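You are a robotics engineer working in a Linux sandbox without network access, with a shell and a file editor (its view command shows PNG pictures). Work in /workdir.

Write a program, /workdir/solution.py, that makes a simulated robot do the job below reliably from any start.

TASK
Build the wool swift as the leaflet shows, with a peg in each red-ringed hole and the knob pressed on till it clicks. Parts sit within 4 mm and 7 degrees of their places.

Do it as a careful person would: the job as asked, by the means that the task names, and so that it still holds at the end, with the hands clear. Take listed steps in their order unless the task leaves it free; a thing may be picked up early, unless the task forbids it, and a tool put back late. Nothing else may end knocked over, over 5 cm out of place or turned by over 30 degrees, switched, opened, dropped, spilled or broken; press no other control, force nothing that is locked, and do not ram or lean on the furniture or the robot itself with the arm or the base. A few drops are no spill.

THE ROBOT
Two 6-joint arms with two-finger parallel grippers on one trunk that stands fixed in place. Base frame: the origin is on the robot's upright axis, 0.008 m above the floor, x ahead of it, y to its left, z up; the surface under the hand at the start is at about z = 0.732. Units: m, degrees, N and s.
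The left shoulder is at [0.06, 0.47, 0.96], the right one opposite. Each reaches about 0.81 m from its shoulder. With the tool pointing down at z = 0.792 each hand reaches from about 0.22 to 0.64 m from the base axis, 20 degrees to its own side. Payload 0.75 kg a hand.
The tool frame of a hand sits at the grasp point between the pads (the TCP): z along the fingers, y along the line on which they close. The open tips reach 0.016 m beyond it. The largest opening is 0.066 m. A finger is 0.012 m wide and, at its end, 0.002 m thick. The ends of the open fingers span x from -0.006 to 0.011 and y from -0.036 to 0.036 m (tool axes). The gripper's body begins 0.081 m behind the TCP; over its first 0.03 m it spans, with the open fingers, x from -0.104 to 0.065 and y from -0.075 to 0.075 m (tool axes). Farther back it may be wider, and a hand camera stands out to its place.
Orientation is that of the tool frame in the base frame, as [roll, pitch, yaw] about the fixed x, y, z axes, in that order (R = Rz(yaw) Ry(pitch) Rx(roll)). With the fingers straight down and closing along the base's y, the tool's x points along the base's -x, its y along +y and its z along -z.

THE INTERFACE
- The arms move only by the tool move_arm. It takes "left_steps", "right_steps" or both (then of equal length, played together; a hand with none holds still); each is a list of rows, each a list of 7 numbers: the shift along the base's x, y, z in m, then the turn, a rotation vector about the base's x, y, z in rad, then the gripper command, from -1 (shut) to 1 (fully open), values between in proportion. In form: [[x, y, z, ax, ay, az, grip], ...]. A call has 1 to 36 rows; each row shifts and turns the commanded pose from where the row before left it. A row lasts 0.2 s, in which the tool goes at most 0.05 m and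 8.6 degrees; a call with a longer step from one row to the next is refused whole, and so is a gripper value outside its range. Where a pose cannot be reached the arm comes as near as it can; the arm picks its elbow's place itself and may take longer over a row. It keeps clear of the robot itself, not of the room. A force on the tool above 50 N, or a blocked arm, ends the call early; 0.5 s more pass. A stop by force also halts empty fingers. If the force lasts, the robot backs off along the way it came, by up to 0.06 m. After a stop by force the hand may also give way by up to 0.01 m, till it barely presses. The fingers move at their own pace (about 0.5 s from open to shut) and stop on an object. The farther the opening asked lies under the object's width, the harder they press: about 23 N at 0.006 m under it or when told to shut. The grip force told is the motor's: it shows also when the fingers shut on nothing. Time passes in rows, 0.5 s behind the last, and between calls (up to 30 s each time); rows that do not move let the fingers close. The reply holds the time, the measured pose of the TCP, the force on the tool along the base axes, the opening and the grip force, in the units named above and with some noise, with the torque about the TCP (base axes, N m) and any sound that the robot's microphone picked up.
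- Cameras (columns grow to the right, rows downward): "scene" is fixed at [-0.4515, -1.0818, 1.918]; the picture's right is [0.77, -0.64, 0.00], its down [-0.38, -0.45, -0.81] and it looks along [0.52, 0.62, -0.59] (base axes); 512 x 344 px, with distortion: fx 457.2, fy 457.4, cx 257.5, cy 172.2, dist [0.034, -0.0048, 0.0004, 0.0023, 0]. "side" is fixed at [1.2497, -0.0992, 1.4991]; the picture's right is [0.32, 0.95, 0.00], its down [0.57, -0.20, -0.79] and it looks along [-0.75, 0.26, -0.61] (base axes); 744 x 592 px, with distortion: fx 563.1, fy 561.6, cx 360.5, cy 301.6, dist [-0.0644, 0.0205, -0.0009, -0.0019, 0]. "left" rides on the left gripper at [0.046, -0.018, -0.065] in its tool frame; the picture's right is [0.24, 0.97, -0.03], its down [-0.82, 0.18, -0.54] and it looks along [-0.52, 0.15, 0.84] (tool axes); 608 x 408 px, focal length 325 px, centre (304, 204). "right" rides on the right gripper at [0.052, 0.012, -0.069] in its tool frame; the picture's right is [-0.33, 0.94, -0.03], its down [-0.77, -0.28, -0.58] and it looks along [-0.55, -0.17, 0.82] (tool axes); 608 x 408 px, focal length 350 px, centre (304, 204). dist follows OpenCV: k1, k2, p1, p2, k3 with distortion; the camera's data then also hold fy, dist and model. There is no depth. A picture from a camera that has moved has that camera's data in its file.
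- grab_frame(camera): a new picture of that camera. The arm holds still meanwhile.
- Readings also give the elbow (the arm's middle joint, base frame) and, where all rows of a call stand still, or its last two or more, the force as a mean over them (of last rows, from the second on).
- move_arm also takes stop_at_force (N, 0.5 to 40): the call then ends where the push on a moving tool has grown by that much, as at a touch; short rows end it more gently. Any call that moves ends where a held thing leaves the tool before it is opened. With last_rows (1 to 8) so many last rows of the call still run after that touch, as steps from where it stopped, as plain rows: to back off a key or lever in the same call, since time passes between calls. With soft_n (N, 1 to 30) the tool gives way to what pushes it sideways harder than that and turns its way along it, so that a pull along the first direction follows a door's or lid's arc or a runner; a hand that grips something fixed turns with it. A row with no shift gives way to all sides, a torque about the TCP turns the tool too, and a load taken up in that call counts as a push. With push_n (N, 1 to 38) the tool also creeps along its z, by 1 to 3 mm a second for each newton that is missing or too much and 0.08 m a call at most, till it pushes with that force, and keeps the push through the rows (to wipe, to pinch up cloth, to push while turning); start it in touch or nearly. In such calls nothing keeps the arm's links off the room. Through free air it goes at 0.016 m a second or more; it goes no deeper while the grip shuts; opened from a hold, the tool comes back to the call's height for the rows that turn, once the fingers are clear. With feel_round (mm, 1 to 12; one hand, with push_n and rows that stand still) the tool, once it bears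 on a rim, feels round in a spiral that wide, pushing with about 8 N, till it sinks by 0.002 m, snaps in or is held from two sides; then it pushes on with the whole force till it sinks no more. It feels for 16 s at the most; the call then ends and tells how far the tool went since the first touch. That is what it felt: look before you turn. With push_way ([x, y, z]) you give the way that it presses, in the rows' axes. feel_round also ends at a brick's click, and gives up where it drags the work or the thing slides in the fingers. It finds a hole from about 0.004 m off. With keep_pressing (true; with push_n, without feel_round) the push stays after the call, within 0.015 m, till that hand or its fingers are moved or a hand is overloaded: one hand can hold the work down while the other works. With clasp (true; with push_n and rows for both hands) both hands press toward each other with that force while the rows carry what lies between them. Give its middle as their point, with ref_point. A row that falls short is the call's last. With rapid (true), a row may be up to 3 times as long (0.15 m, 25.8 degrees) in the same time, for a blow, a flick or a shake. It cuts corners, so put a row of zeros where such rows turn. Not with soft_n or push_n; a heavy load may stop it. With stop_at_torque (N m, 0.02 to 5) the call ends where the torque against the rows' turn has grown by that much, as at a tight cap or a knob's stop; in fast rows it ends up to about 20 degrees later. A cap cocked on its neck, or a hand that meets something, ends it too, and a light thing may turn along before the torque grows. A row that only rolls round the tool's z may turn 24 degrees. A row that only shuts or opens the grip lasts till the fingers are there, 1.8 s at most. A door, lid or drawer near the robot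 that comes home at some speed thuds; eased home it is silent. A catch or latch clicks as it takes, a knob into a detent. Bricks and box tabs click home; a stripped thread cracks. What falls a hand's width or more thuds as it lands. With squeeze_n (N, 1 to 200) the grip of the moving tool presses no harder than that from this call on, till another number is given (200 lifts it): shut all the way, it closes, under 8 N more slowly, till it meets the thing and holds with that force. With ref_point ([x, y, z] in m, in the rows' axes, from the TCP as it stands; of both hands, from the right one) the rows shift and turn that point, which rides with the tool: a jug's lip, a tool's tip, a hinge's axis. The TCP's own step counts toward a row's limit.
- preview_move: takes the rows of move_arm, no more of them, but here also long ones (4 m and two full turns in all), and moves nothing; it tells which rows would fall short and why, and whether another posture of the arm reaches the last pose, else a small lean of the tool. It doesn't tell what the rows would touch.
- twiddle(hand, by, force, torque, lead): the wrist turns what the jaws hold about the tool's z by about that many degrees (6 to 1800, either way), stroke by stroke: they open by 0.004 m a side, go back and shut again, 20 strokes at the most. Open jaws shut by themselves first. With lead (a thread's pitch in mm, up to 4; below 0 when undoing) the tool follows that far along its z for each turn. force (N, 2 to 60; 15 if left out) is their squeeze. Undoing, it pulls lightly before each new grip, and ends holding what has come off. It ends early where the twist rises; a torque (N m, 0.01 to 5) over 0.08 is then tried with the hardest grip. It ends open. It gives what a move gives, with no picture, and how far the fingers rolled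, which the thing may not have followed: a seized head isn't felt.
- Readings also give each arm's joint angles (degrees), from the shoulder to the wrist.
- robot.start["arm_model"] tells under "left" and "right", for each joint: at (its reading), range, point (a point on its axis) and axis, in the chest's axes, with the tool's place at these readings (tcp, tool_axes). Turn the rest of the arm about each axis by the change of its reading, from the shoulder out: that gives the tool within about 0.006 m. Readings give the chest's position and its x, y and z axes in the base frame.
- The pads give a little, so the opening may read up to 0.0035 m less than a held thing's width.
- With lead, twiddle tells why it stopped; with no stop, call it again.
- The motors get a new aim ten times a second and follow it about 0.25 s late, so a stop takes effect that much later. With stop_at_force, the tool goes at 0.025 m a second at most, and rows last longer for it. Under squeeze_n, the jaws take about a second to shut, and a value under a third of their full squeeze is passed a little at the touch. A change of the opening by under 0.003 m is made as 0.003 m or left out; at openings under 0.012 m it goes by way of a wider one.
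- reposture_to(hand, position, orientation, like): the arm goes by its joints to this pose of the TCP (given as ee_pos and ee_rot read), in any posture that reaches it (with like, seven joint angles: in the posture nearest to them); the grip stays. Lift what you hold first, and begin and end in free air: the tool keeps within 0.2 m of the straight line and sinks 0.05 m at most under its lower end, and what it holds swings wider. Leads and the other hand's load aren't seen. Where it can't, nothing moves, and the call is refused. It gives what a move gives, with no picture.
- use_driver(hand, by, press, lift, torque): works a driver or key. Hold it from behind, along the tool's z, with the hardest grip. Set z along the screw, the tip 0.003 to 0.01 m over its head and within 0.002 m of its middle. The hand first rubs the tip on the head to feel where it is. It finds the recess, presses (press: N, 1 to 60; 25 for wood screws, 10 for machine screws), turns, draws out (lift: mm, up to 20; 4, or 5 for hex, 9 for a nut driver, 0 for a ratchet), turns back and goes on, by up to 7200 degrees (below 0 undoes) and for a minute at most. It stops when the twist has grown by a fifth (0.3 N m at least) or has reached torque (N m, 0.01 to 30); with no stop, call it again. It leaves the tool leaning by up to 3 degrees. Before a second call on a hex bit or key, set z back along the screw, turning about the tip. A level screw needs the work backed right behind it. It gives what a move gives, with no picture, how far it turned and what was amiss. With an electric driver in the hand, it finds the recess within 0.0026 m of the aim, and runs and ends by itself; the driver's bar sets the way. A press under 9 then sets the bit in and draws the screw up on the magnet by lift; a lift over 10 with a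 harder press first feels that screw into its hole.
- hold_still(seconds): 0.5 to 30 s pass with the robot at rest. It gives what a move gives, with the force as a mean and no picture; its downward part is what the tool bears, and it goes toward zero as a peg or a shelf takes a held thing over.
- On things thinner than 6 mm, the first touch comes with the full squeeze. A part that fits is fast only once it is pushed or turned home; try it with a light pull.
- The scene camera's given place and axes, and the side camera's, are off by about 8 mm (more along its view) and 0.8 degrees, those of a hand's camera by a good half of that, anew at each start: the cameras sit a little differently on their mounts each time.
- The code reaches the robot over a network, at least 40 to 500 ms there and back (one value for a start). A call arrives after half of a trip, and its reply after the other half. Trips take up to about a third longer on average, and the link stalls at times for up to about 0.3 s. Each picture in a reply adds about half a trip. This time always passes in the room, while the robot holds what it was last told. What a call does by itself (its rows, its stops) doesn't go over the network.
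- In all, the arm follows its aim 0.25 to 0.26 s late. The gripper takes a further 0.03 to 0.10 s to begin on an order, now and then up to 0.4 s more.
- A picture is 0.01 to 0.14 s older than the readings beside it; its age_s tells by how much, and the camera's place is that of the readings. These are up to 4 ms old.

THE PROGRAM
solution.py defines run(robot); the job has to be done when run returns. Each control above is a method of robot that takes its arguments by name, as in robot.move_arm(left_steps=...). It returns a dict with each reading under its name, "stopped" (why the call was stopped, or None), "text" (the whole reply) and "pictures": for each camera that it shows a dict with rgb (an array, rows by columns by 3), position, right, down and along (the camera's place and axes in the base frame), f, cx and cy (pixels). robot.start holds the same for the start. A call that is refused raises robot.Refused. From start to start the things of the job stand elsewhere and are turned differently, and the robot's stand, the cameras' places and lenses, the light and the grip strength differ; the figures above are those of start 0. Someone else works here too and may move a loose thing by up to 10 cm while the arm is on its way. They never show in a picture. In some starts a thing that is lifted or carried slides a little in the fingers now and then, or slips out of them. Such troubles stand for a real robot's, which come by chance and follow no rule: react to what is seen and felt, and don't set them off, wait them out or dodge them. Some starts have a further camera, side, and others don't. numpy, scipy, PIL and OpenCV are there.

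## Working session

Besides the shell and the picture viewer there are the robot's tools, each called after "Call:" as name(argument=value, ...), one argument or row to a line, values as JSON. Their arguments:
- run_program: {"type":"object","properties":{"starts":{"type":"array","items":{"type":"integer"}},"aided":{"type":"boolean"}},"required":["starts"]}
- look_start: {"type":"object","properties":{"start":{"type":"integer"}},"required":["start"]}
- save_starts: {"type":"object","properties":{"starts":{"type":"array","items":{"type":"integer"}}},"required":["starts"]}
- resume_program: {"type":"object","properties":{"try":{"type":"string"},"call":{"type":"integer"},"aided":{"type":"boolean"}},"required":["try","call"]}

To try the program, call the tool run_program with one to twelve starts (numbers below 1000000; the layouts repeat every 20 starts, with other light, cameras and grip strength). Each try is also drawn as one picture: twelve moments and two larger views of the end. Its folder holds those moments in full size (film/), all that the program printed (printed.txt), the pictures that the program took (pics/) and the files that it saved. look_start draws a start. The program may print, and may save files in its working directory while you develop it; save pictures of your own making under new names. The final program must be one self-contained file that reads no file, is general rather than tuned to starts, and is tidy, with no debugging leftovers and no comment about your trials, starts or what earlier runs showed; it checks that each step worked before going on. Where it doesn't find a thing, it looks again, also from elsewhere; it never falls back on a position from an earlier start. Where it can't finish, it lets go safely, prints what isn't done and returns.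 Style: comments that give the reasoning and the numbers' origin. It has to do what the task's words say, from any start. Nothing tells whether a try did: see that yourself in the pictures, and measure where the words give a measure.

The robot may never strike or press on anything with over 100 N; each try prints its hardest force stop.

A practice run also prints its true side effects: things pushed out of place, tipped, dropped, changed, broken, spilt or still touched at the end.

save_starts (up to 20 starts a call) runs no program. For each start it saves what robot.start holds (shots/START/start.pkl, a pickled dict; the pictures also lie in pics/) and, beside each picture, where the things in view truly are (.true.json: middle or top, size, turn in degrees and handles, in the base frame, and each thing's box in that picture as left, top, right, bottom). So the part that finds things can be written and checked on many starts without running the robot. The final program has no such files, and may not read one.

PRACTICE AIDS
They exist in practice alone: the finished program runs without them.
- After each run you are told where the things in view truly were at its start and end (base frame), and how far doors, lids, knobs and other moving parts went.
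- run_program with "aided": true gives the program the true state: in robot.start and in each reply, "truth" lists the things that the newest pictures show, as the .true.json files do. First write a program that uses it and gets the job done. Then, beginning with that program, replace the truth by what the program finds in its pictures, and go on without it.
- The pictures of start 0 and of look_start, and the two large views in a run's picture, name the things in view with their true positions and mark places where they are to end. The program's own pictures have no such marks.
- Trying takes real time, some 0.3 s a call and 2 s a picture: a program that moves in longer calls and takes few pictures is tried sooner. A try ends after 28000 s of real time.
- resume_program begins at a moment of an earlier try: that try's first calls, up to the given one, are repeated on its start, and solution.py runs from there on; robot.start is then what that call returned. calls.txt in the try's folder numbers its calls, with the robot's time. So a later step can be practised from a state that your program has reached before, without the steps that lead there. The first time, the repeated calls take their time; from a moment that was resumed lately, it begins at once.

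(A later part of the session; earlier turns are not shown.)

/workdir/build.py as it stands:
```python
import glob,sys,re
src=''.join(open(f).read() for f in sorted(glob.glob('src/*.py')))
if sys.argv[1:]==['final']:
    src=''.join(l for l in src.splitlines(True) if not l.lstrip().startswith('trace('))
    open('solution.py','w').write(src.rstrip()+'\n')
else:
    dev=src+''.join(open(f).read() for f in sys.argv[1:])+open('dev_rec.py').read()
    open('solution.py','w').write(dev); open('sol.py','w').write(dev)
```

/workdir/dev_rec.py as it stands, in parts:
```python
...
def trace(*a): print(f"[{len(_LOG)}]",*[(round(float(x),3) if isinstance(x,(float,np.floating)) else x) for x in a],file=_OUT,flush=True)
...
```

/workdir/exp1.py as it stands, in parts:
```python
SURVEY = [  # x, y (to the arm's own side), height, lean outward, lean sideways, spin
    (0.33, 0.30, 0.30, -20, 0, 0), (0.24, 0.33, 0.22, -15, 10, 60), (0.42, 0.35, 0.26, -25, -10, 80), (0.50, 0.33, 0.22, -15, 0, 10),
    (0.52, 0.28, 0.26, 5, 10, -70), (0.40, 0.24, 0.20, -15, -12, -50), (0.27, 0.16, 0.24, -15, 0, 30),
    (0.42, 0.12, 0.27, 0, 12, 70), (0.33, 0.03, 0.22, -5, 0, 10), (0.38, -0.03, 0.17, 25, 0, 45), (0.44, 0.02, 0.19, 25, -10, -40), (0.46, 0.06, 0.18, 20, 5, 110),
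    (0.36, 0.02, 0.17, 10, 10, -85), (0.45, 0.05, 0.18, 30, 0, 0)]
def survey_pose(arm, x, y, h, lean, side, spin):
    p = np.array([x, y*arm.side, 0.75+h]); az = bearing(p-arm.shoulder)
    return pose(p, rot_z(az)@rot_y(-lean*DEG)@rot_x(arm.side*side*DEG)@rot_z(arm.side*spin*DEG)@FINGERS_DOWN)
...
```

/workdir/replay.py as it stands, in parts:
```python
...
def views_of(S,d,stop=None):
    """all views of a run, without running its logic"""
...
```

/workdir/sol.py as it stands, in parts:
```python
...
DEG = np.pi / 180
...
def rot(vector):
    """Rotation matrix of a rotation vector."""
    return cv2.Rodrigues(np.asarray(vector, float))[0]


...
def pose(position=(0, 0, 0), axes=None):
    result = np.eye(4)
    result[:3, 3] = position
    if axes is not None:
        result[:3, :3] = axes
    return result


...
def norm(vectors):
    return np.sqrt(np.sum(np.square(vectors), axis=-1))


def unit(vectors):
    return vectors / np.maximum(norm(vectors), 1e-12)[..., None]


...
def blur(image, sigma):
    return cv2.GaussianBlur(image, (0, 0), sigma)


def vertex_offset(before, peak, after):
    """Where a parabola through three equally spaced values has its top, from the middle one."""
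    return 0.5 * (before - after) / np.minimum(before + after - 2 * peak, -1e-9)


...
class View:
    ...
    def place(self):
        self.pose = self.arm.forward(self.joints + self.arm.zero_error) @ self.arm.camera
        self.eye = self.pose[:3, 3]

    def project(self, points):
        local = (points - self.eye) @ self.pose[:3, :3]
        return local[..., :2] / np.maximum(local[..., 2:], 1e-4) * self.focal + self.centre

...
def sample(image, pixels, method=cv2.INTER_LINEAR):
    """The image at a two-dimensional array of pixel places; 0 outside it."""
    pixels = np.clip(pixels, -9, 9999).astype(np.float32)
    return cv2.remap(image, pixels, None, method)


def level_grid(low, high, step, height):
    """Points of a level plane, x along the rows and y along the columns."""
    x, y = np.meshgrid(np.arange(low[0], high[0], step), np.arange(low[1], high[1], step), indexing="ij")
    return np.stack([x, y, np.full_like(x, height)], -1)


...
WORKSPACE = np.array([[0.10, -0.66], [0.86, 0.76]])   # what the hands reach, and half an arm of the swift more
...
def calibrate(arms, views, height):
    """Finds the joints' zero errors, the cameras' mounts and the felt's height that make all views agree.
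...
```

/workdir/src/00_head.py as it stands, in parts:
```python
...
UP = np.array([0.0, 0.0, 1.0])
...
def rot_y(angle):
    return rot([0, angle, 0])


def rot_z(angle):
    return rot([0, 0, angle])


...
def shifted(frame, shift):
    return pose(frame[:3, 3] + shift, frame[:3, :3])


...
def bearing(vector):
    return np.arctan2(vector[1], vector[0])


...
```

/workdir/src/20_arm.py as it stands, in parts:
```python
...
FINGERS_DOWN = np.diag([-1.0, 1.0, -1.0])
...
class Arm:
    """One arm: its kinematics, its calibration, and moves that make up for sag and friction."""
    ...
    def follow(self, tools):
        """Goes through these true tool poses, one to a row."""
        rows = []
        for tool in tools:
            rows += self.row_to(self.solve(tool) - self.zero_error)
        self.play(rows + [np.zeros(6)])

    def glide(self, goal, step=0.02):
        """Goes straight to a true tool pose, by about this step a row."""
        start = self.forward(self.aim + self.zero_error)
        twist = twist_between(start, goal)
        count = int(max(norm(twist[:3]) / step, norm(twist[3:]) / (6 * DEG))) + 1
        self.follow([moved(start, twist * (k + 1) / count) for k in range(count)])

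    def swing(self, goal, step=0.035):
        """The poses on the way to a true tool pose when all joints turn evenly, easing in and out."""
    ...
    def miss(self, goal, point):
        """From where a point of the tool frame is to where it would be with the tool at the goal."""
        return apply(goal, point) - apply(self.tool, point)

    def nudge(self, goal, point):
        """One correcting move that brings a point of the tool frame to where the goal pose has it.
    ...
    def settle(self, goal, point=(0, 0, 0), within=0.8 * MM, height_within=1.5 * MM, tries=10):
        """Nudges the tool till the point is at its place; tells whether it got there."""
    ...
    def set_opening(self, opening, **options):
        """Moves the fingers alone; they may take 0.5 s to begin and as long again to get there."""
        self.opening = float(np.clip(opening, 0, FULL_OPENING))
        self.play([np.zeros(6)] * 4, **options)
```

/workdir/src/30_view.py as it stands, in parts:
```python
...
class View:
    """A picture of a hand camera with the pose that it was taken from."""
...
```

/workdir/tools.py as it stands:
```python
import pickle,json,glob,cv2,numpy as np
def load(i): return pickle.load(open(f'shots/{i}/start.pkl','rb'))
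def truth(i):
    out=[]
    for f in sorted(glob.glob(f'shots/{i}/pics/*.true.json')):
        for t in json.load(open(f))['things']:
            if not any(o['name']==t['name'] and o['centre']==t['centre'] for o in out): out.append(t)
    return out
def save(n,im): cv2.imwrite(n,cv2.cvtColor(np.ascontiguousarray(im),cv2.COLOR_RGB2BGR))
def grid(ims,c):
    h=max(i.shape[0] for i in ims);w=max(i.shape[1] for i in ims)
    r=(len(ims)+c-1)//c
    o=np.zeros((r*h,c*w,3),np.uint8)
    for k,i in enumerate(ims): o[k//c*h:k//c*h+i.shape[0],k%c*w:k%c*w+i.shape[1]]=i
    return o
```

```bash
cd /workdir; cat runs/005_start23/trace.txt | cut -c1-220 | head -40; grep -h lat runs/005_start{25,29}/trace.txt| cut -c1-170
```

```text
[4] [-2.5  2.6  4.6]
[6] [-0.7  0.2  1.2]
[8] [ 0.1 -0.4  0.8]
[10] [-0.2 -2.2  1. ]
[12] [-1.6 -2.   5.6]
[14] [-0.3 -2.3  6.6]
[16] [-1.  -0.7  4.2]
[18] [ 0.9 -0.1  1.9]
[20] [-0.9 -1.3  2.7]
[22] [ 1.3 -0.2  2.3]
[24] [ 0.4 -0.6  3.3]
[26] [-0.2 -1.6  3.3]
[28] [ 0.5 -1.1  2.8]
[30] [ 1.4 -0.7  1.9]
[46] lat [0.2 0.4 0.8 1.2 0.7 1.  1.3 1.1 0.4 0.3 0.7 0.5 0.6 0.7 0.6] z [ 1.3  2.6  2.3  2.2 -1.  -1.4 -1.1 -1.2  0.1 -1.1 -0.7 -0.4 -0.6 -0.2  0.9] [-0.06  0.16 -0.4   0.13  0.36 -0.03]
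[62] lat [0.6 0.2 1.8 1.  0.7 0.3 0.9 0.7 1.2 0.9 0.9 1.2 0.8 0.9 1.3] z [ 1.3  1.4  1.8 -0.7 -1.1 -0.6 -0.  -0.4  0.3  0.4 -0.9 -0.2  1.1 -0.5 -0.2] [-0.03  0.12 -0.5   0.09  0.3  -0.01]
[78] lat [1.7 1.  0.7 0.2 1.  1.2 0.7 1.1 1.2 1.5 1.6 0.2 0.2 0.4 0.5] z [-1.2  0.4  0.7  0.5  0.6  0.7  0.5  0.6 -1.4 -0.3 -1.  -0.6 -0.5  0.1  0.1] [ 0.07  0.12 -0.42 -0.29  0.17  0.39]
[81] [ 0.5 -0.8  0.7]
[83] [-0.1 -1.1  2.4]
[85] [0.1 0.5 2.1]
[87] [-0.2  1.6  2.5]
[89] [-1.5  0.3  6.9]
[91] [-2.8 -0.3  7.8]
[93] [-1.  -1.9  7.4]
[95] [ 1.8 -0.5  1.8]
[97] [0.4 0.2 2.5]
[99] [1.9 0.2 4.6]
[101] [1.7 0.1 6.5]
[103] [1.5 1.4 4.5]
[105] [0.5 0.3 3.4]
[107] [ 0.8 -0.9  4.4]
[123] lat [1.6 1.9 0.8 0.8 0.7 1.  0.9 0.1 2.  1.2 1.2 1.5 0.6 1.  0.9] z [ 0.8  3.4  0.1 -0.2 -0.3 -0.1 -0.1 -0.8 -2.4  0.6  0.4  0.   0.   0.5  0.2] [ 0.01  0.25 -0.65 -0.17  0.47  0.1 ]
[139] lat [1.  1.  1.  0.6 0.5 0.3 0.3 0.3 1.7 1.1 1.6 1.4 1.3 0.5 0.4] z [-0.   0.3  2.4  2.7  1.2  1.1  1.1  1.1 -1.1 -3.1 -1.5 -2.2 -1.1 -0.1 -0.2] [ 0.02  0.07 -0.42 -0.19  0.34  0.28]
[155] lat [0.9 0.9 0.9 0.4 0.4 0.3 1.8 0.6 0.4 0.6 0.1 0.7 0.1 0.3 0.7] z [-0.5 -0.5  0.3  0.8  0.8  0.9  1.2  0.5 -2.2 -1.5 -1.3 -0.9  0.2 -0.7  0.5] [ 0.07  0.15 -0.31 -0.24  0.17  0.38]
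[156] real time 137.173 cpu 1.441
[46] lat [2.8 1.2 0.3 0.5 0.9 0.6 0.7 0.2 0.9 1.1 1.2 1.  2.  1.8 1.4] z [ 2.1  2.7 -0.6 -0.3 -0.4  1.7 -0.1 -0.3  0.7  0.9  0.   0.5 -1.4 -0.6 -0.5] [ 0.08 -0.   -0.46 -
[62] lat [0.5 0.3 0.5 0.8 0.3 0.3 0.3 0.4 1.1 1.1 0.9 0.4 0.8 0.2 0.4] z [ 0.1  0.5  1.   0.5  0.   0.  -1.2 -0.7 -1.1 -1.2 -0.4  0.7  0.2  0.1  1. ] [ 0.09  0.15 -0.6  -
[78] lat [1.  1.  1.3 0.7 0.7 1.  0.7 0.3 0.5 1.8 0.5 0.8 0.3 0.6 0.6] z [ 0.8  1.9 -1.7 -1.5 -0.2  0.1  0.8  1.7 -0.9 -2.2  0.7  1.1 -0.5 -0.6 -0.3] [ 0.07 -0.02 -0.21 -
[123] lat [2.8 2.4 0.4 0.7 1.5 0.7 1.2 2.3 1.2 0.3 0.5 0.7 0.9 0.5 0.8] z [ 0.4  0.4  0.7  0.7  0.5  2.3  3.2  2.5 -1.  -0.5 -0.9 -2.7 -2.   2.9  0.6] [-0.21 -0.57  0.33 
[139] lat [1.9 1.6 1.  0.8 1.3 2.9 1.  1.8 0.9 0.2 0.1 0.4 0.8 0.5 2.1] z [-2.5 -1.5 -0.8 -0.1  1.5  2.7 -2.   0.1 -0.3  0.8 -0.8 -1.6  1.5 -0.5 -0.9] [-0.15 -0.44  0.37 
[155] lat [1.3 1.3 0.7 0.3 1.  1.2 0.3 0.2 0.5 1.1 0.6 0.8 0.5 0.4 0.9] z [-1.8  0.5  0.3  0.3  0.2  0.7  0.9  0.5 -2.3 -2.   2.6  0.2 -0.  -0.1 -1.3] [-0.1  -0.57  0.58 
[46] lat [2.1 0.7 0.1 0.7 1.  0.5 0.8 0.3 0.3 1.  1.  1.2 0.5 0.2 0.4] z [ 1.3  1.7  0.8 -0.9 -1.  -0.1  0.3  2.4 -0.1 -2.7  0.9 -0.3 -0.7  0.1 -0.3] [-0.02  0.11 -0.35  
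[62] lat [0.6 0.5 1.2 0.8 1.5 0.3 1.1 2.  0.6 1.  0.8 0.3 0.7 0.4 1.9] z [-0.6  1.4  1.1  1.5  1.5  0.5 -1.  -0.5 -1.1 -1.5 -1.8 -0.8  0.6 -1.1  2.4] [ 0.06  0.18 -0.35  
[78] lat [0.6 0.5 0.9 0.3 0.3 0.3 0.4 0.5 0.9 0.8 0.5 0.6 0.3 0.1 1.4] z [-0.2  2.6  2.2  1.1  1.1  0.3 -0.2 -0.1 -2.2 -1.3 -0.9 -0.1 -0.7 -0.6 -0.3] [ 0.07  0.22 -0.63  
[123] lat [0.9 1.  0.9 0.4 1.2 0.4 0.6 0.5 1.4 1.8 1.  0.1 0.3 0.2 0. ] z [ 1.1  1.5  1.3  1.5  1.5 -1.8 -0.3 -0.1  0.2  0.8  0.4 -0.1 -1.1 -0.7 -1. ] [-0.12  0.1  -0.59 
[139] lat [1.1 0.9 0.5 0.7 0.4 0.7 1.4 0.6 0.4 0.2 0.1 0.4 0.3 0.4 0.5] z [-1.2  0.3  0.3  1.   2.   2.2  1.9 -1.2 -0.  -1.2 -2.2 -2.4  0.4  0.1 -1.5] [-0.01  0.3  -0.97 
[155] lat [1.6 0.5 0.9 1.4 0.4 0.6 0.5 0.9 0.9 0.6 0.6 0.2 0.8 1.1 1. ] z [-1.7 -0.   1.3  1.9  1.8  1.7  0.4  0.4 -2.6 -3.2 -2.1 -0.3 -0.9  0.5 -0.1] [ 0.09  0.33 -0.8  
```

```bash
cd /workdir; export OMP_NUM_THREADS=1; cat > t5.py <<'E'
import sol as S, sys, time
from sol import *
from replay import *
from tools import save,grid
out=[]
for i in (23,25,29,36,37,38):
    arms,V=views_of(S,f'005_start{i}'); t=time.time()
    z,d=calibrate(arms,V,0.75)
    zt=[t['foot_top_z'][0] for v in V for t in v.truth if t['name']=='swift foot'][0]
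    print(i,round(z,4),zt,round(d*1000,2),round(time.time()-t,1),*[(a.zero_error/DEG,a.mount_error*[1e3,1e3,1e3,57,57,57]) for a in arms])
    pickle.dump((z,[(a.zero_error,a.mount_error) for a in arms]),open(f'runs/005_start{i}/cal.pkl','wb'))
    g=level_grid(*WORKSPACE,0.0016,z+0.019); M=[]
    for v in V:
        u=v.project(g); im=sample(v.rgb,u).astype(np.float32); ok=sample(cv2.erode((blur(v.rgb,6).max(2)>50).astype(np.uint8),np.ones((15,15))),u,0)*(norm(g-v.eye)<.5)
        im[ok==0]=np.nan; M.append(im)
    out.append(np.nan_to_num(np.nanmedian(M,0)).astype(np.uint8))
save('v/a.png',grid(out,2))
E
python3 t5.py 2>&1 | grep -v -i "warn\|return"
```

```text
[0] calibration 45 121 34 2060 [0.32 0.61]
[0] calibration 45 145 49 2858 [0.28 0.57]
[0] calibration 25 145 49 2865 [0.28 0.57]
[0] calibration 5 145 49 2859 [0.28 0.57]
  out.append(np.nan_to_num(np.nanmedian(M,0)).astype(np.uint8))
23 0.7429 0.744 0.08 15.4 (array([ 1.84,  0.29, -0.16, -4.  , -1.73,  3.01]), array([ 3.45,  1.93,  1.64, -0.43, -0.14, -0.16])) (array([-0.71,  0.3 , -0.56,  0.71,  1.63, -0.97]), array([ 1.37,  0.26,  3.03, -0.02,  0.52,  0.3 ]))
[0] calibration 45 96 12 1545 [0.27 0.57]
[0] calibration 45 153 53 3074 [0.31 0.73]
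[0] calibration 25 153 53 3081 [0.31 0.72]
[0] calibration 5 153 53 3073 [0.3  0.73]
25 0.753 0.753 0.1 15.6 (array([-0.03, -0.01, -0.03,  1.79, -2.09, -3.79]), array([ 1.91,  6.34, -7.14,  0.63,  0.24,  0.29])) (array([ 1.35,  0.64, -0.57, -5.7 ,  0.42, -1.9 ]), array([ 3.63,  0.42, -5.13, -0.24, -0.15, -0.21]))
[0] calibration 45 129 47 2317 [0.31 0.7 ]
[0] calibration 45 135 54 2664 [0.29 0.73]
[0] calibration 25 134 53 2665 [0.29 0.72]
[0] calibration 5 134 53 2663 [0.29 0.72]
29 0.7444 0.748 0.11 15.8 (array([-0.08,  0.31,  0.3 , -0.67, -0.74,  1.4 ]), array([-2.76, -1.65,  7.59, -0.08,  0.09,  0.05])) (array([ 0.81,  0.15,  0.47, -1.03, -2.78,  1.87]), array([ 4.87, -0.83,  2.36, -0.26, -0.23, -0.18]))
[0] calibration 45 133 35 2041 [0.43 0.85]
[0] calibration 45 150 52 2918 [0.43 0.85]
[0] calibration 25 151 52 2912 [0.43 0.85]
[0] calibration 5 151 52 2910 [0.42 0.86]
36 0.751 0.752 0.1 15.7 (array([-0.29, -0.  , -0.14,  1.79, -2.6 , -0.62]), array([-2.61,  3.27, -1.99, -0.04, -0.06, -0.01])) (array([-0.39,  0.32, -0.19, -0.04, -1.7 , -4.75]), array([ 1.38, -1.46,  0.32, -0.14, -0.26, -0.29]))
[0] calibration 45 88 6 1283 [0.37 0.8 ]
[0] calibration 45 130 44 2107 [0.35 0.78]
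[0] calibration 25 130 44 2089 [0.35 0.78]
[0] calibration 5 129 43 2070 [0.35 0.78]
37 0.757 0.759 0.1 14.5 (array([-0.22,  0.21,  0.  , -0.81,  1.4 ,  0.96]), array([-0.63,  1.98,  9.6 ,  0.23, -0.13, -0.11])) (array([ 0.84,  0.42, -0.17, -1.07, -1.35, -6.1 ]), array([-3.51,  0.11, -4.51,  0.17,  0.11, -0.03]))
[0] calibration 45 95 30 1448 [0.35 0.9 ]
[0] calibration 45 120 41 2108 [0.36 0.95]
[0] calibration 25 120 41 2099 [0.35 0.95]
[0] calibration 5 120 41 2101 [0.34 0.97]
38 0.7477 0.749 0.13 14.6 (array([ 0.21, -0.2 ,  0.36,  0.59, -0.78,  1.97]), array([ 0.97,  5.52, -2.69, -0.02,  0.09,  0.01])) (array([ 1.29,  0.28,  0.02, -5.12,  0.71, -2.48]), array([ 3.18, -1.36,  4.  ,  0.04, -0.02, -0.1 ]))
```

View /workdir/v/a.png

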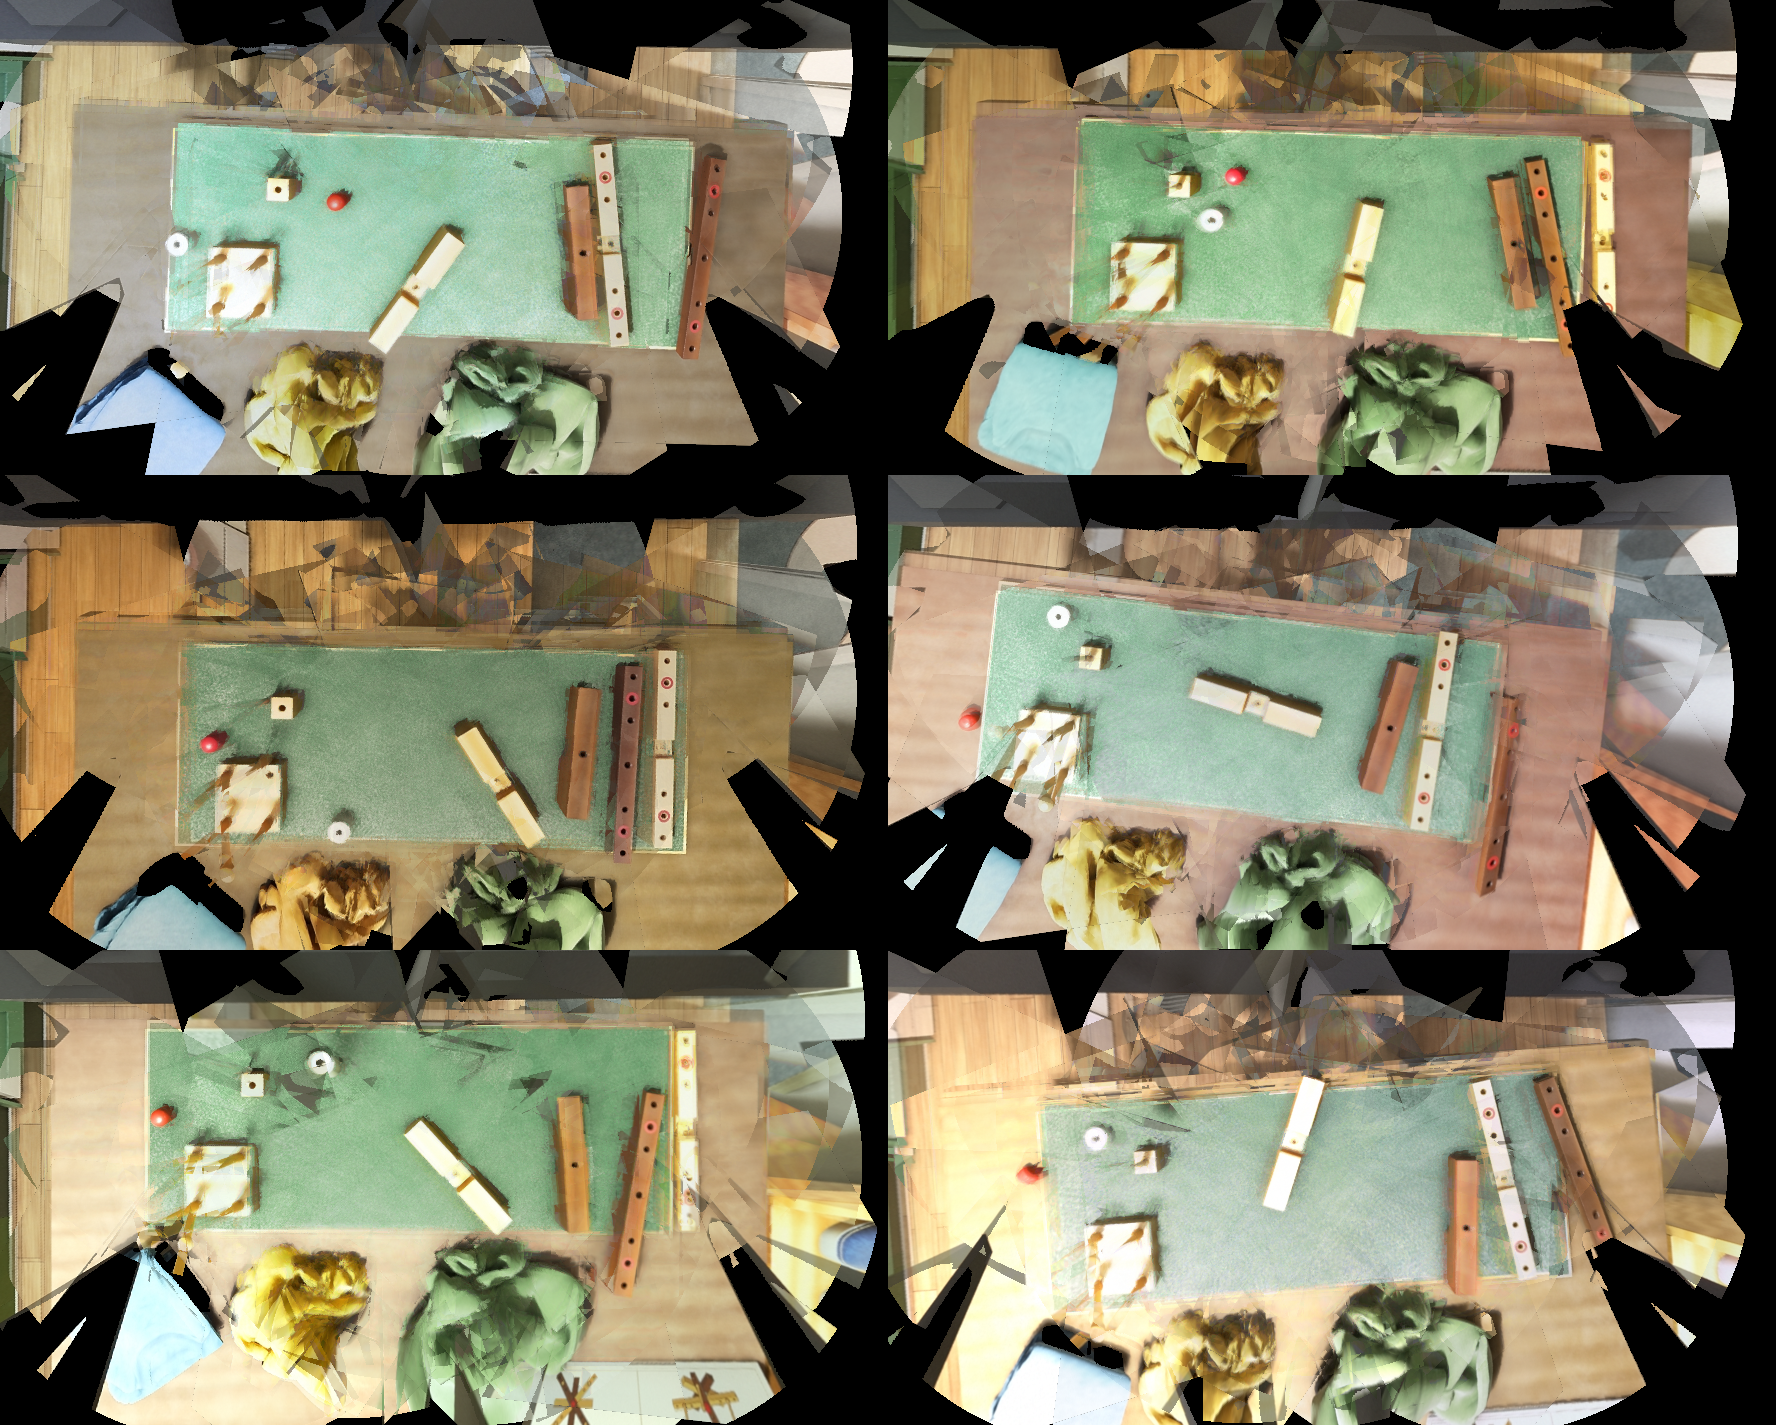

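```bash
cd /workdir; export OMP_NUM_THREADS=1; cat >> replay.py <<'E'
def calibrated(S,d,stop=None):
    import os
    arms,V=views_of(S,d,stop); f=glob.glob(f'runs/{d}')[0]+'/cal.pkl'
    if not os.path.exists(f):
        z,_=S.calibrate(arms,V[:28],0.75); pickle.dump((z,[(a.zero_error,a.mount_error) for a in arms]),open(f,'wb'))
    z,c=pickle.load(open(f,'rb'))
    for a,x in zip(arms,c): a.zero_error,a.mount_error=x
    for v in V: v.place()
    return arms,V,z
E
cat > t6.py <<'E'
import sol as S
from sol import *
from replay import *
from tools import save,grid
out=[];D=[]
for i in (23,25,29,36,37,38):
    arms,V,z=calibrated(S,f'005_start{i}')
    for a in arms:
        W=[v for v in V if v.arm is a]; im=np.mean([v.rgb for v in W],0); v=W[0]; v.pose=a.camera; v.eye=v.pose[:3,3]
        D.append((im,a.camera,v.focal,a.gap)); print(a.name,v.eye*1000,a.gap)
        im=(255*(im/255)**.6).astype(np.uint8)
        for sy in(-1,1):
            P=np.array([[x,sy*y,0.016] for x in(-.006,.011) for y in (.033,.036)]); u=v.project(P); c=u.mean(0).round().astype(int)
            t=cv2.resize(im[c[1]-36:c[1]+36,c[0]-36:c[0]+36],None,fx=3,fy=3,interpolation=cv2.INTER_CUBIC)
            for p in u: cv2.circle(t,tuple(((p-c+36.5)*3).astype(int)),2,(255,0,0),-1)
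            out.append(t)
pickle.dump(D,open('fing.pkl','wb'))
save('v/a.png',grid(out,8))
E
python3 t6.py
```

```text
left [ 53.97  -9.27 -69.04] 0.066
right [ 51.16  11.8  -63.68] 0.066
left [ 55.08  -8.55 -78.77] 0.066
right [ 55.48  22.32 -75.02] 0.066
left [ 42.59 -19.76 -60.33] 0.0661
right [ 42.35  13.76 -61.96] 0.0661
left [ 49.09 -10.97 -72.54] 0.066
right [ 48.01  17.73 -64.45] 0.066
left [ 43.98 -10.95 -63.19] 0.066
right [ 54.64  15.99 -73.42] 0.066
left [ 54.55 -15.54 -75.81] 0.0661
right [ 42.29  12.51 -60.71] 0.0661
```

View /workdir/v/a.png

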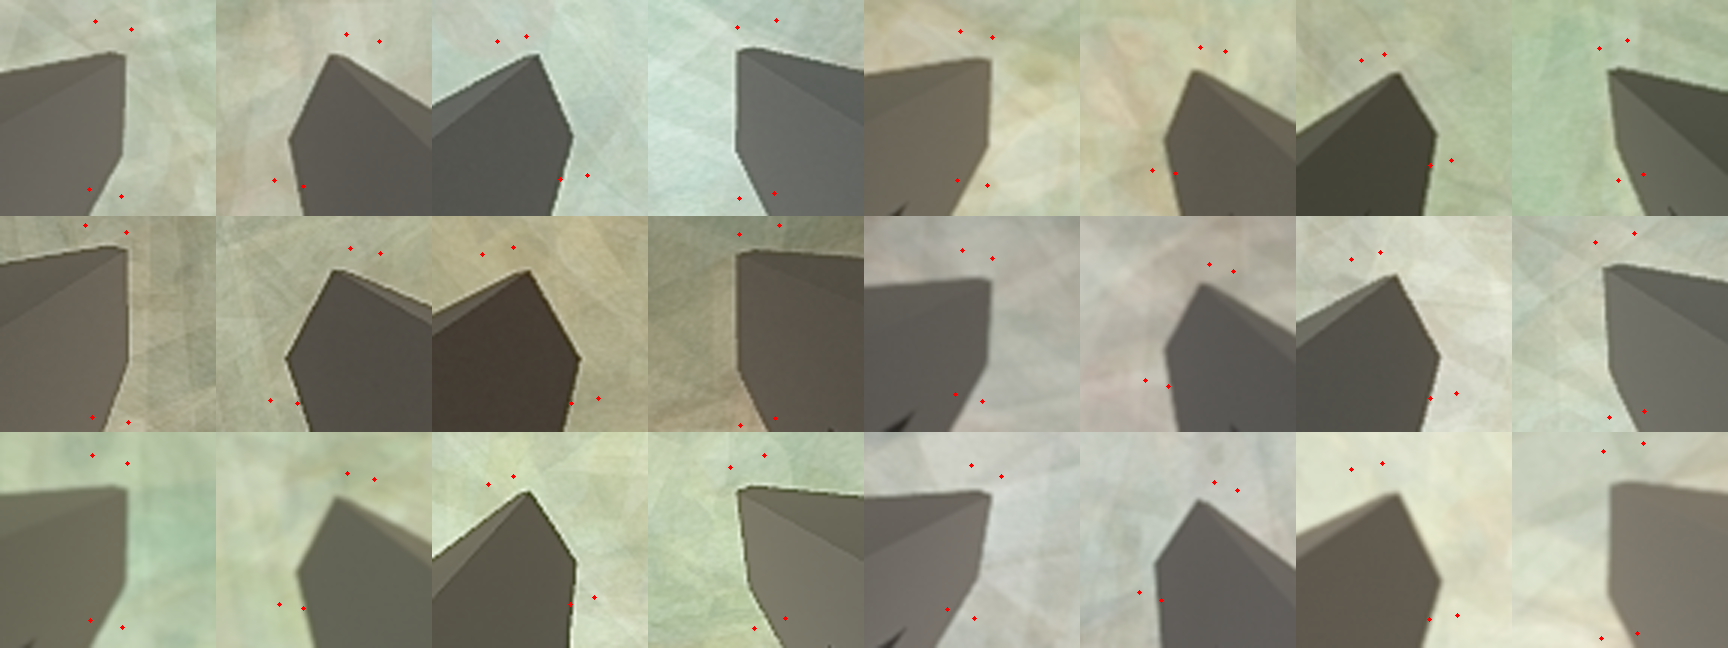

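```bash
cd /workdir; export OMP_NUM_THREADS=1; cat > t7.py <<'E'
from sol import *
import pickle
from tools import save,grid
from scipy.optimize import least_squares
D=pickle.load(open('fing.pkl','rb'))
def lines(g):
    xa,xb,yi,zt,k1,m,yo,k2,k3=g; out=[]
    for s in(-1,1):
        L=np.linspace(2,32,16)[:,None]; t=np.linspace(.15,.85,8)[:,None]
        for P,d in((np.array([xa,yi,zt])+t*[xb-xa,0,0],[1,0,0]),([xa,yi,zt]+L*[-k1,m,-1],[-k1,m,-1]),([xb,yo,zt]+L*[k2,k3,-1],[k2,k3,-1])):
            out.append(np.c_[P*[1,s,1]/1000,np.tile(np.array(d)*[1,s,1],(len(P),1))])
    return np.concatenate(out)
def proj(T,f,P): l=(P-T[:3,3])@T[:3,:3]; return l[:,:2]/l[:,2:]*f+[303.5,203.5]
g0=np.array([-6,6,33,16,.25,0,35,.25,.35]); g=g0.copy(); tw=np.zeros((len(D),6))
for R in(25,15,8,4,3):
    O=[]
    for (im,T,f,_),w in zip(D,tw):
        L=lines(g); T=pose(w[:3]/1000,rot(w[3:]*DEG))@T; u=proj(T,f,L[:,:3]); t=unit(proj(T,f,L[:,:3]+1e-4*L[:,3:])-u); n=t[:,::-1]*[1,-1]
        o=np.arange(-R,R+.1,.5); p=sample(blur(im.mean(2).astype(np.float32),.8),u[:,None]+o[None,:,None]*n[:,None]); gr=np.abs(p[:,2:]-p[:,:-2]); gr[(p[:,2:]==0)|(p[:,:-2]==0)]=0
        k=gr[:,1:-1].argmax(1)+1; i=np.arange(len(k)); d=o[1:-1][k]+.5*vertex_offset(gr[i,k-1],gr[i,k],gr[i,k+1])
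        ok=((u>R+2)&(u<np.array([606,406])-R)).all(1); O.append((u+d[:,None]*n,n*ok[:,None]))
    def res(x):
        L=lines(x[:9]); W=x[9:].reshape(-1,6)
        return np.concatenate([((proj(pose(w[:3]/1000,rot(w[3:]*DEG))@T,f,L[:,:3])-u)*n).sum(1) for (im,T,f,_),w,(u,n) in zip(D,W,O)]+[(W*[.3,.3,.3,30,30,1]).ravel(),(x[:9]-g0)*[.1,.1,30,.1,.5,.5,.1,.5,.5]])
    s=least_squares(res,np.r_[g,tw.ravel()],loss='soft_l1',x_scale='jac',max_nfev=30); g=s.x[:9]; tw=s.x[9:].reshape(-1,6); print(R,g,np.median(np.abs(s.fun)),np.std(s.fun))
print(tw, g.round(3).tolist())
out=[]
for (im,T,f,_),w in list(zip(D,tw))[2:6]:
    im=(255*(im/255)**.5).astype(np.uint8)
    for p in proj(pose(w[:3]/1000,rot(w[3:]*DEG))@T,f,lines(g)[:,:3]): cv2.circle(im,tuple(p.round().astype(int)),1,(255,0,0),-1)
    out.append(im)
save('v/a.png',grid(out[1:3],2))
E
python3 t7.py
```

```text
25 [-1.05  9.08 33.   16.    0.34  0.08 33.01  0.21  0.4 ] 0.1299724428776441 0.9224478884001516
15 [-1.59  8.11 33.   16.39  0.36  0.1  35.31  0.2   0.43] 0.09476289613999866 0.15101886412834892
8 [-1.6   8.07 33.   16.39  0.36  0.1  35.47  0.2   0.43] 0.0887628420725531 0.14870371398128834
4 [-1.6   8.1  33.   16.4   0.36  0.1  35.37  0.2   0.43] 0.07885710327896822 0.15148533680571039
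3 [-1.6   8.07 33.   16.4   0.36  0.1  35.45  0.2   0.43] 0.0843746411155096 0.15123113252263484
[[ 0.12  0.28 -0.2  -0.    0.    0.4 ]
 [-0.12  0.02 -0.36  0.    0.   -0.03]
 [ 0.06 -0.01  0.39 -0.   -0.   -0.34]
 [ 0.28 -0.35  0.29 -0.    0.   -0.2 ]
 [-0.51  0.13 -0.57  0.    0.   -0.65]
 [-0.38  0.06 -0.52  0.    0.    0.63]
 [-0.17 -0.19  0.17 -0.   -0.    0.17]
 [-0.13 -0.36  0.22 -0.    0.   -0.03]
 [ 0.07 -0.14  0.   -0.   -0.   -0.22]
 [ 0.06 -0.21 -0.41  0.    0.   -0.33]
 [-0.1   0.48  0.23 -0.    0.   -0.17]
 [ 0.15 -0.4   0.71 -0.   -0.    0.02]] [-1.6, 8.075, 33.0, 16.396, 0.361, 0.1, 35.449, 0.203, 0.432]
```

View /workdir/v/a.png

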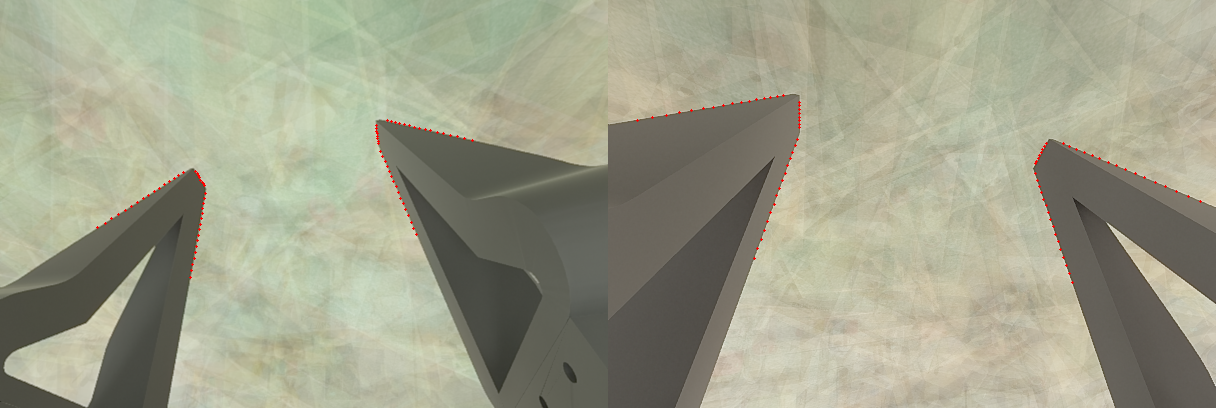

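```bash
cd /workdir
sed -n '1,/^    return pose/p' exp1.py > exp2.py; cat >> exp2.py <<'E'
def run(robot):
    arms=[Arm(robot,'left'),Arm(robot,'right')]; views=[]; L,R=arms
    for a in arms: a.follow(a.swing(survey_pose(a,*SURVEY[0])))
    for a in arms:
        for s in SURVEY:
            a.follow(a.swing(survey_pose(a,*s))); views.append(View(a))
        a.follow(a.swing(survey_pose(a,*SURVEY[0])))
    z,_=calibrate(arms,views,0.75)
    T=robot.grab_frame(camera='scene')['truth']
    dz=z-[t for t in T if t['name']=='swift foot'][0]['foot_top_z'][0]
    def tp(a,p,lean,az=None): return pose(p,rot_z(bearing(p-a.shoulder) if az is None else az)@rot_y(-lean*DEG)@FINGERS_DOWN)
    for name,h,op in (('steel spindle',0.048,.03),('nylon bush',0.021,.055),('red knob',0.021,.05),('skein peg',0.06,.03)):
        t=min([t for t in T if t['name']==name],key=lambda t:norm(np.array(t['centre'])-R.shoulder))
        p=np.array([*t['centre'][:2],t['foot_top_z'][0]+dz+h]); g=tp(R,p,25)
        R.opening=op; R.follow(R.swing(shifted(g,UP*.15))); R.glide(shifted(g,UP*.01),.015); R.settle(g); View(R)
        R.set_opening(0); trace(name,R.gap,R.reply['right_finger_force']); View(R)
        R.glide(shifted(g,UP*.03),.006); R.glide(shifted(g,UP*.15)); View(R)
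        c=np.array([0.4,-0.05,0.92]); R.follow(R.swing(tp(R,c,25))); View(R); trace(R.gap)
        for lean,az,dist in ((42,-45,.15),(42,-75,.16)):
            o=tp(L,c,lean,az*DEG); cam=o@L.camera; d=cam[:3,:3]@unit(np.array([0,0.1,1]))
            o=shifted(o,c-UP*.025-d*dist-cam[:3,3]); L.follow(L.swing(o)); View(L)
        L.follow(L.swing(survey_pose(L,*SURVEY[0])))
        R.follow(R.swing(shifted(g,UP*.15))); R.glide(shifted(g,UP*.028),.015); R.settle(shifted(g,UP*.025))
        for k in range(8): R.nudge(shifted(g,UP*(.021-.003*k)),(0,0,0))
        trace(R.miss(g,(0,0,0))*1000); R.set_opening(op); R.glide(shifted(g,UP*.15))
E
python3 build.py exp2.py
```

```text
(no output)
```

Call:
run_program(
  starts=[0],
  aided=true,
)

```text
start 0: the program ran to its end; ended at 316 s after 210 calls; force stops 0; side effects: none; picture: runs/006_start0/film.png
truly, at the start (base frame, m): swift foot middle [0.421, -0.043, 0.753], turned -8.0 degrees; cross foot middle [0.384, 0.237, 0.753], turned 170.0 degrees; steel spindle middle [0.339, -0.23, 0.774], turned 174.0 degrees; nylon bush middle [0.373, -0.31, 0.749], turned -36.0 degrees; swift arm middle [0.35, 0.335, 0.751], turned -161.0 degrees; swift arm middle [0.366, 0.427, 0.751], turned -162.0 degrees; skein peg middle [0.456, -0.244, 0.794], turned -178.0 degrees; skein peg middle [0.532, -0.237, 0.794], turned 43.0 degrees; skein peg middle [0.462, -0.31, 0.794], turned -59.0 degrees; skein peg middle [0.538, -0.304, 0.794], turned 146.0 degrees; red knob middle [0.577, -0.16, 0.753], turned 172.0 degrees; green work board middle [0.389, 0.02, 0.747], turned -85.0 degrees; folded blue top middle [0.753, -0.386, 0.769]; yellow long-sleeved top middle [0.7, -0.129, 0.761], its own corners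 (two of the hem, then the upper outer ends) [[0.673, -0.212, 0.733], [0.618, -0.075, 0.735], [0.686, -0.034, 0.742], [0.72, -0.124, 0.735]], the middle of its top edge [0.737, -0.098, 0.756], 17% lying open; folded blue top middle [0.753, -0.395, 0.744]
truly, at the end (base frame, m): swift foot middle [0.421, -0.043, 0.753], turned -8.0 degrees; cross foot middle [0.384, 0.237, 0.753], turned 170.0 degrees; steel spindle middle [0.34, -0.23, 0.774], turned 174.0 degrees; nylon bush middle [0.373, -0.312, 0.749], turned -36.0 degrees; swift arm middle [0.35, 0.335, 0.751], turned -161.0 degrees; swift arm middle [0.366, 0.427, 0.751], turned -162.0 degrees; skein peg middle [0.456, -0.244, 0.794], turned -178.0 degrees; skein peg middle [0.532, -0.237, 0.794], turned 43.0 degrees; skein peg middle [0.462, -0.31, 0.794], turned -55.0 degrees; skein peg middle [0.538, -0.304, 0.794], turned 146.0 degrees; red knob middle [0.576, -0.163, 0.753], turned 173.0 degrees; folded blue top middle [0.753, -0.386, 0.769]; yellow long-sleeved top middle [0.7, -0.129, 0.761], its own corners (two of the hem, then the upper outer ends) [[0.673, -0.212, 0.733], [0.618, -0.075, 0.735], [0.686, -0.034, 0.742], [0.72, -0.124, 0.735]], the middle of its top edge [0.737, -0.098, 0.756], 17% lying open; folded blue top middle [0.753, -0.395, 0.744]; green work board middle [0.389, 0.02, 0.747], turned -85.0 degrees
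```

```bash
cd /workdir; cut -c1-250 runs/006_start0/trace.txt; python3 -c "
import sol as S
from sol import *
from replay import *
from tools import save,grid
arms,V,z=calibrated(S,'006_start0'); print(z,len(V))
W=V[28:]
save('v/a.png',grid([W[i+j].rgb for i in range(0,len(W),6) for j in (3,4,5)],3))
" | tail -1
```

```text
[60] calibration 45 100 32 1658 [0.28 0.58]
[60] calibration 45 102 35 1733 [0.25 0.56]
[60] calibration 25 103 35 1738 [0.25 0.56]
[60] calibration 5 103 35 1737 [0.25 0.56]
[67] steel spindle 0.008 23.0
[73] 0.008
[91] [ 0.23 -0.31 -0.33]
[99] nylon bush 0.035 23.2
[101] REPLY move_arm None ["right hand out of reach, approached as far as the arm can: row 3 (row 3: the arm can't take that pose from this posture; short by 0.006 m and 0.0 degrees)"]
[105] 0.035
[130] [ 0.11 -0.01 -0.27]
[146] red knob 0.028 23.7
[152] 0.028
[169] [-0.24 -0.   -1.5 ]
[185] skein peg 0.011 23.5
[191] 0.011
[208] [-0.61 -1.77  0.51]
[210] real time 288.987 cpu 16.856
0.7414061684555253 52
```

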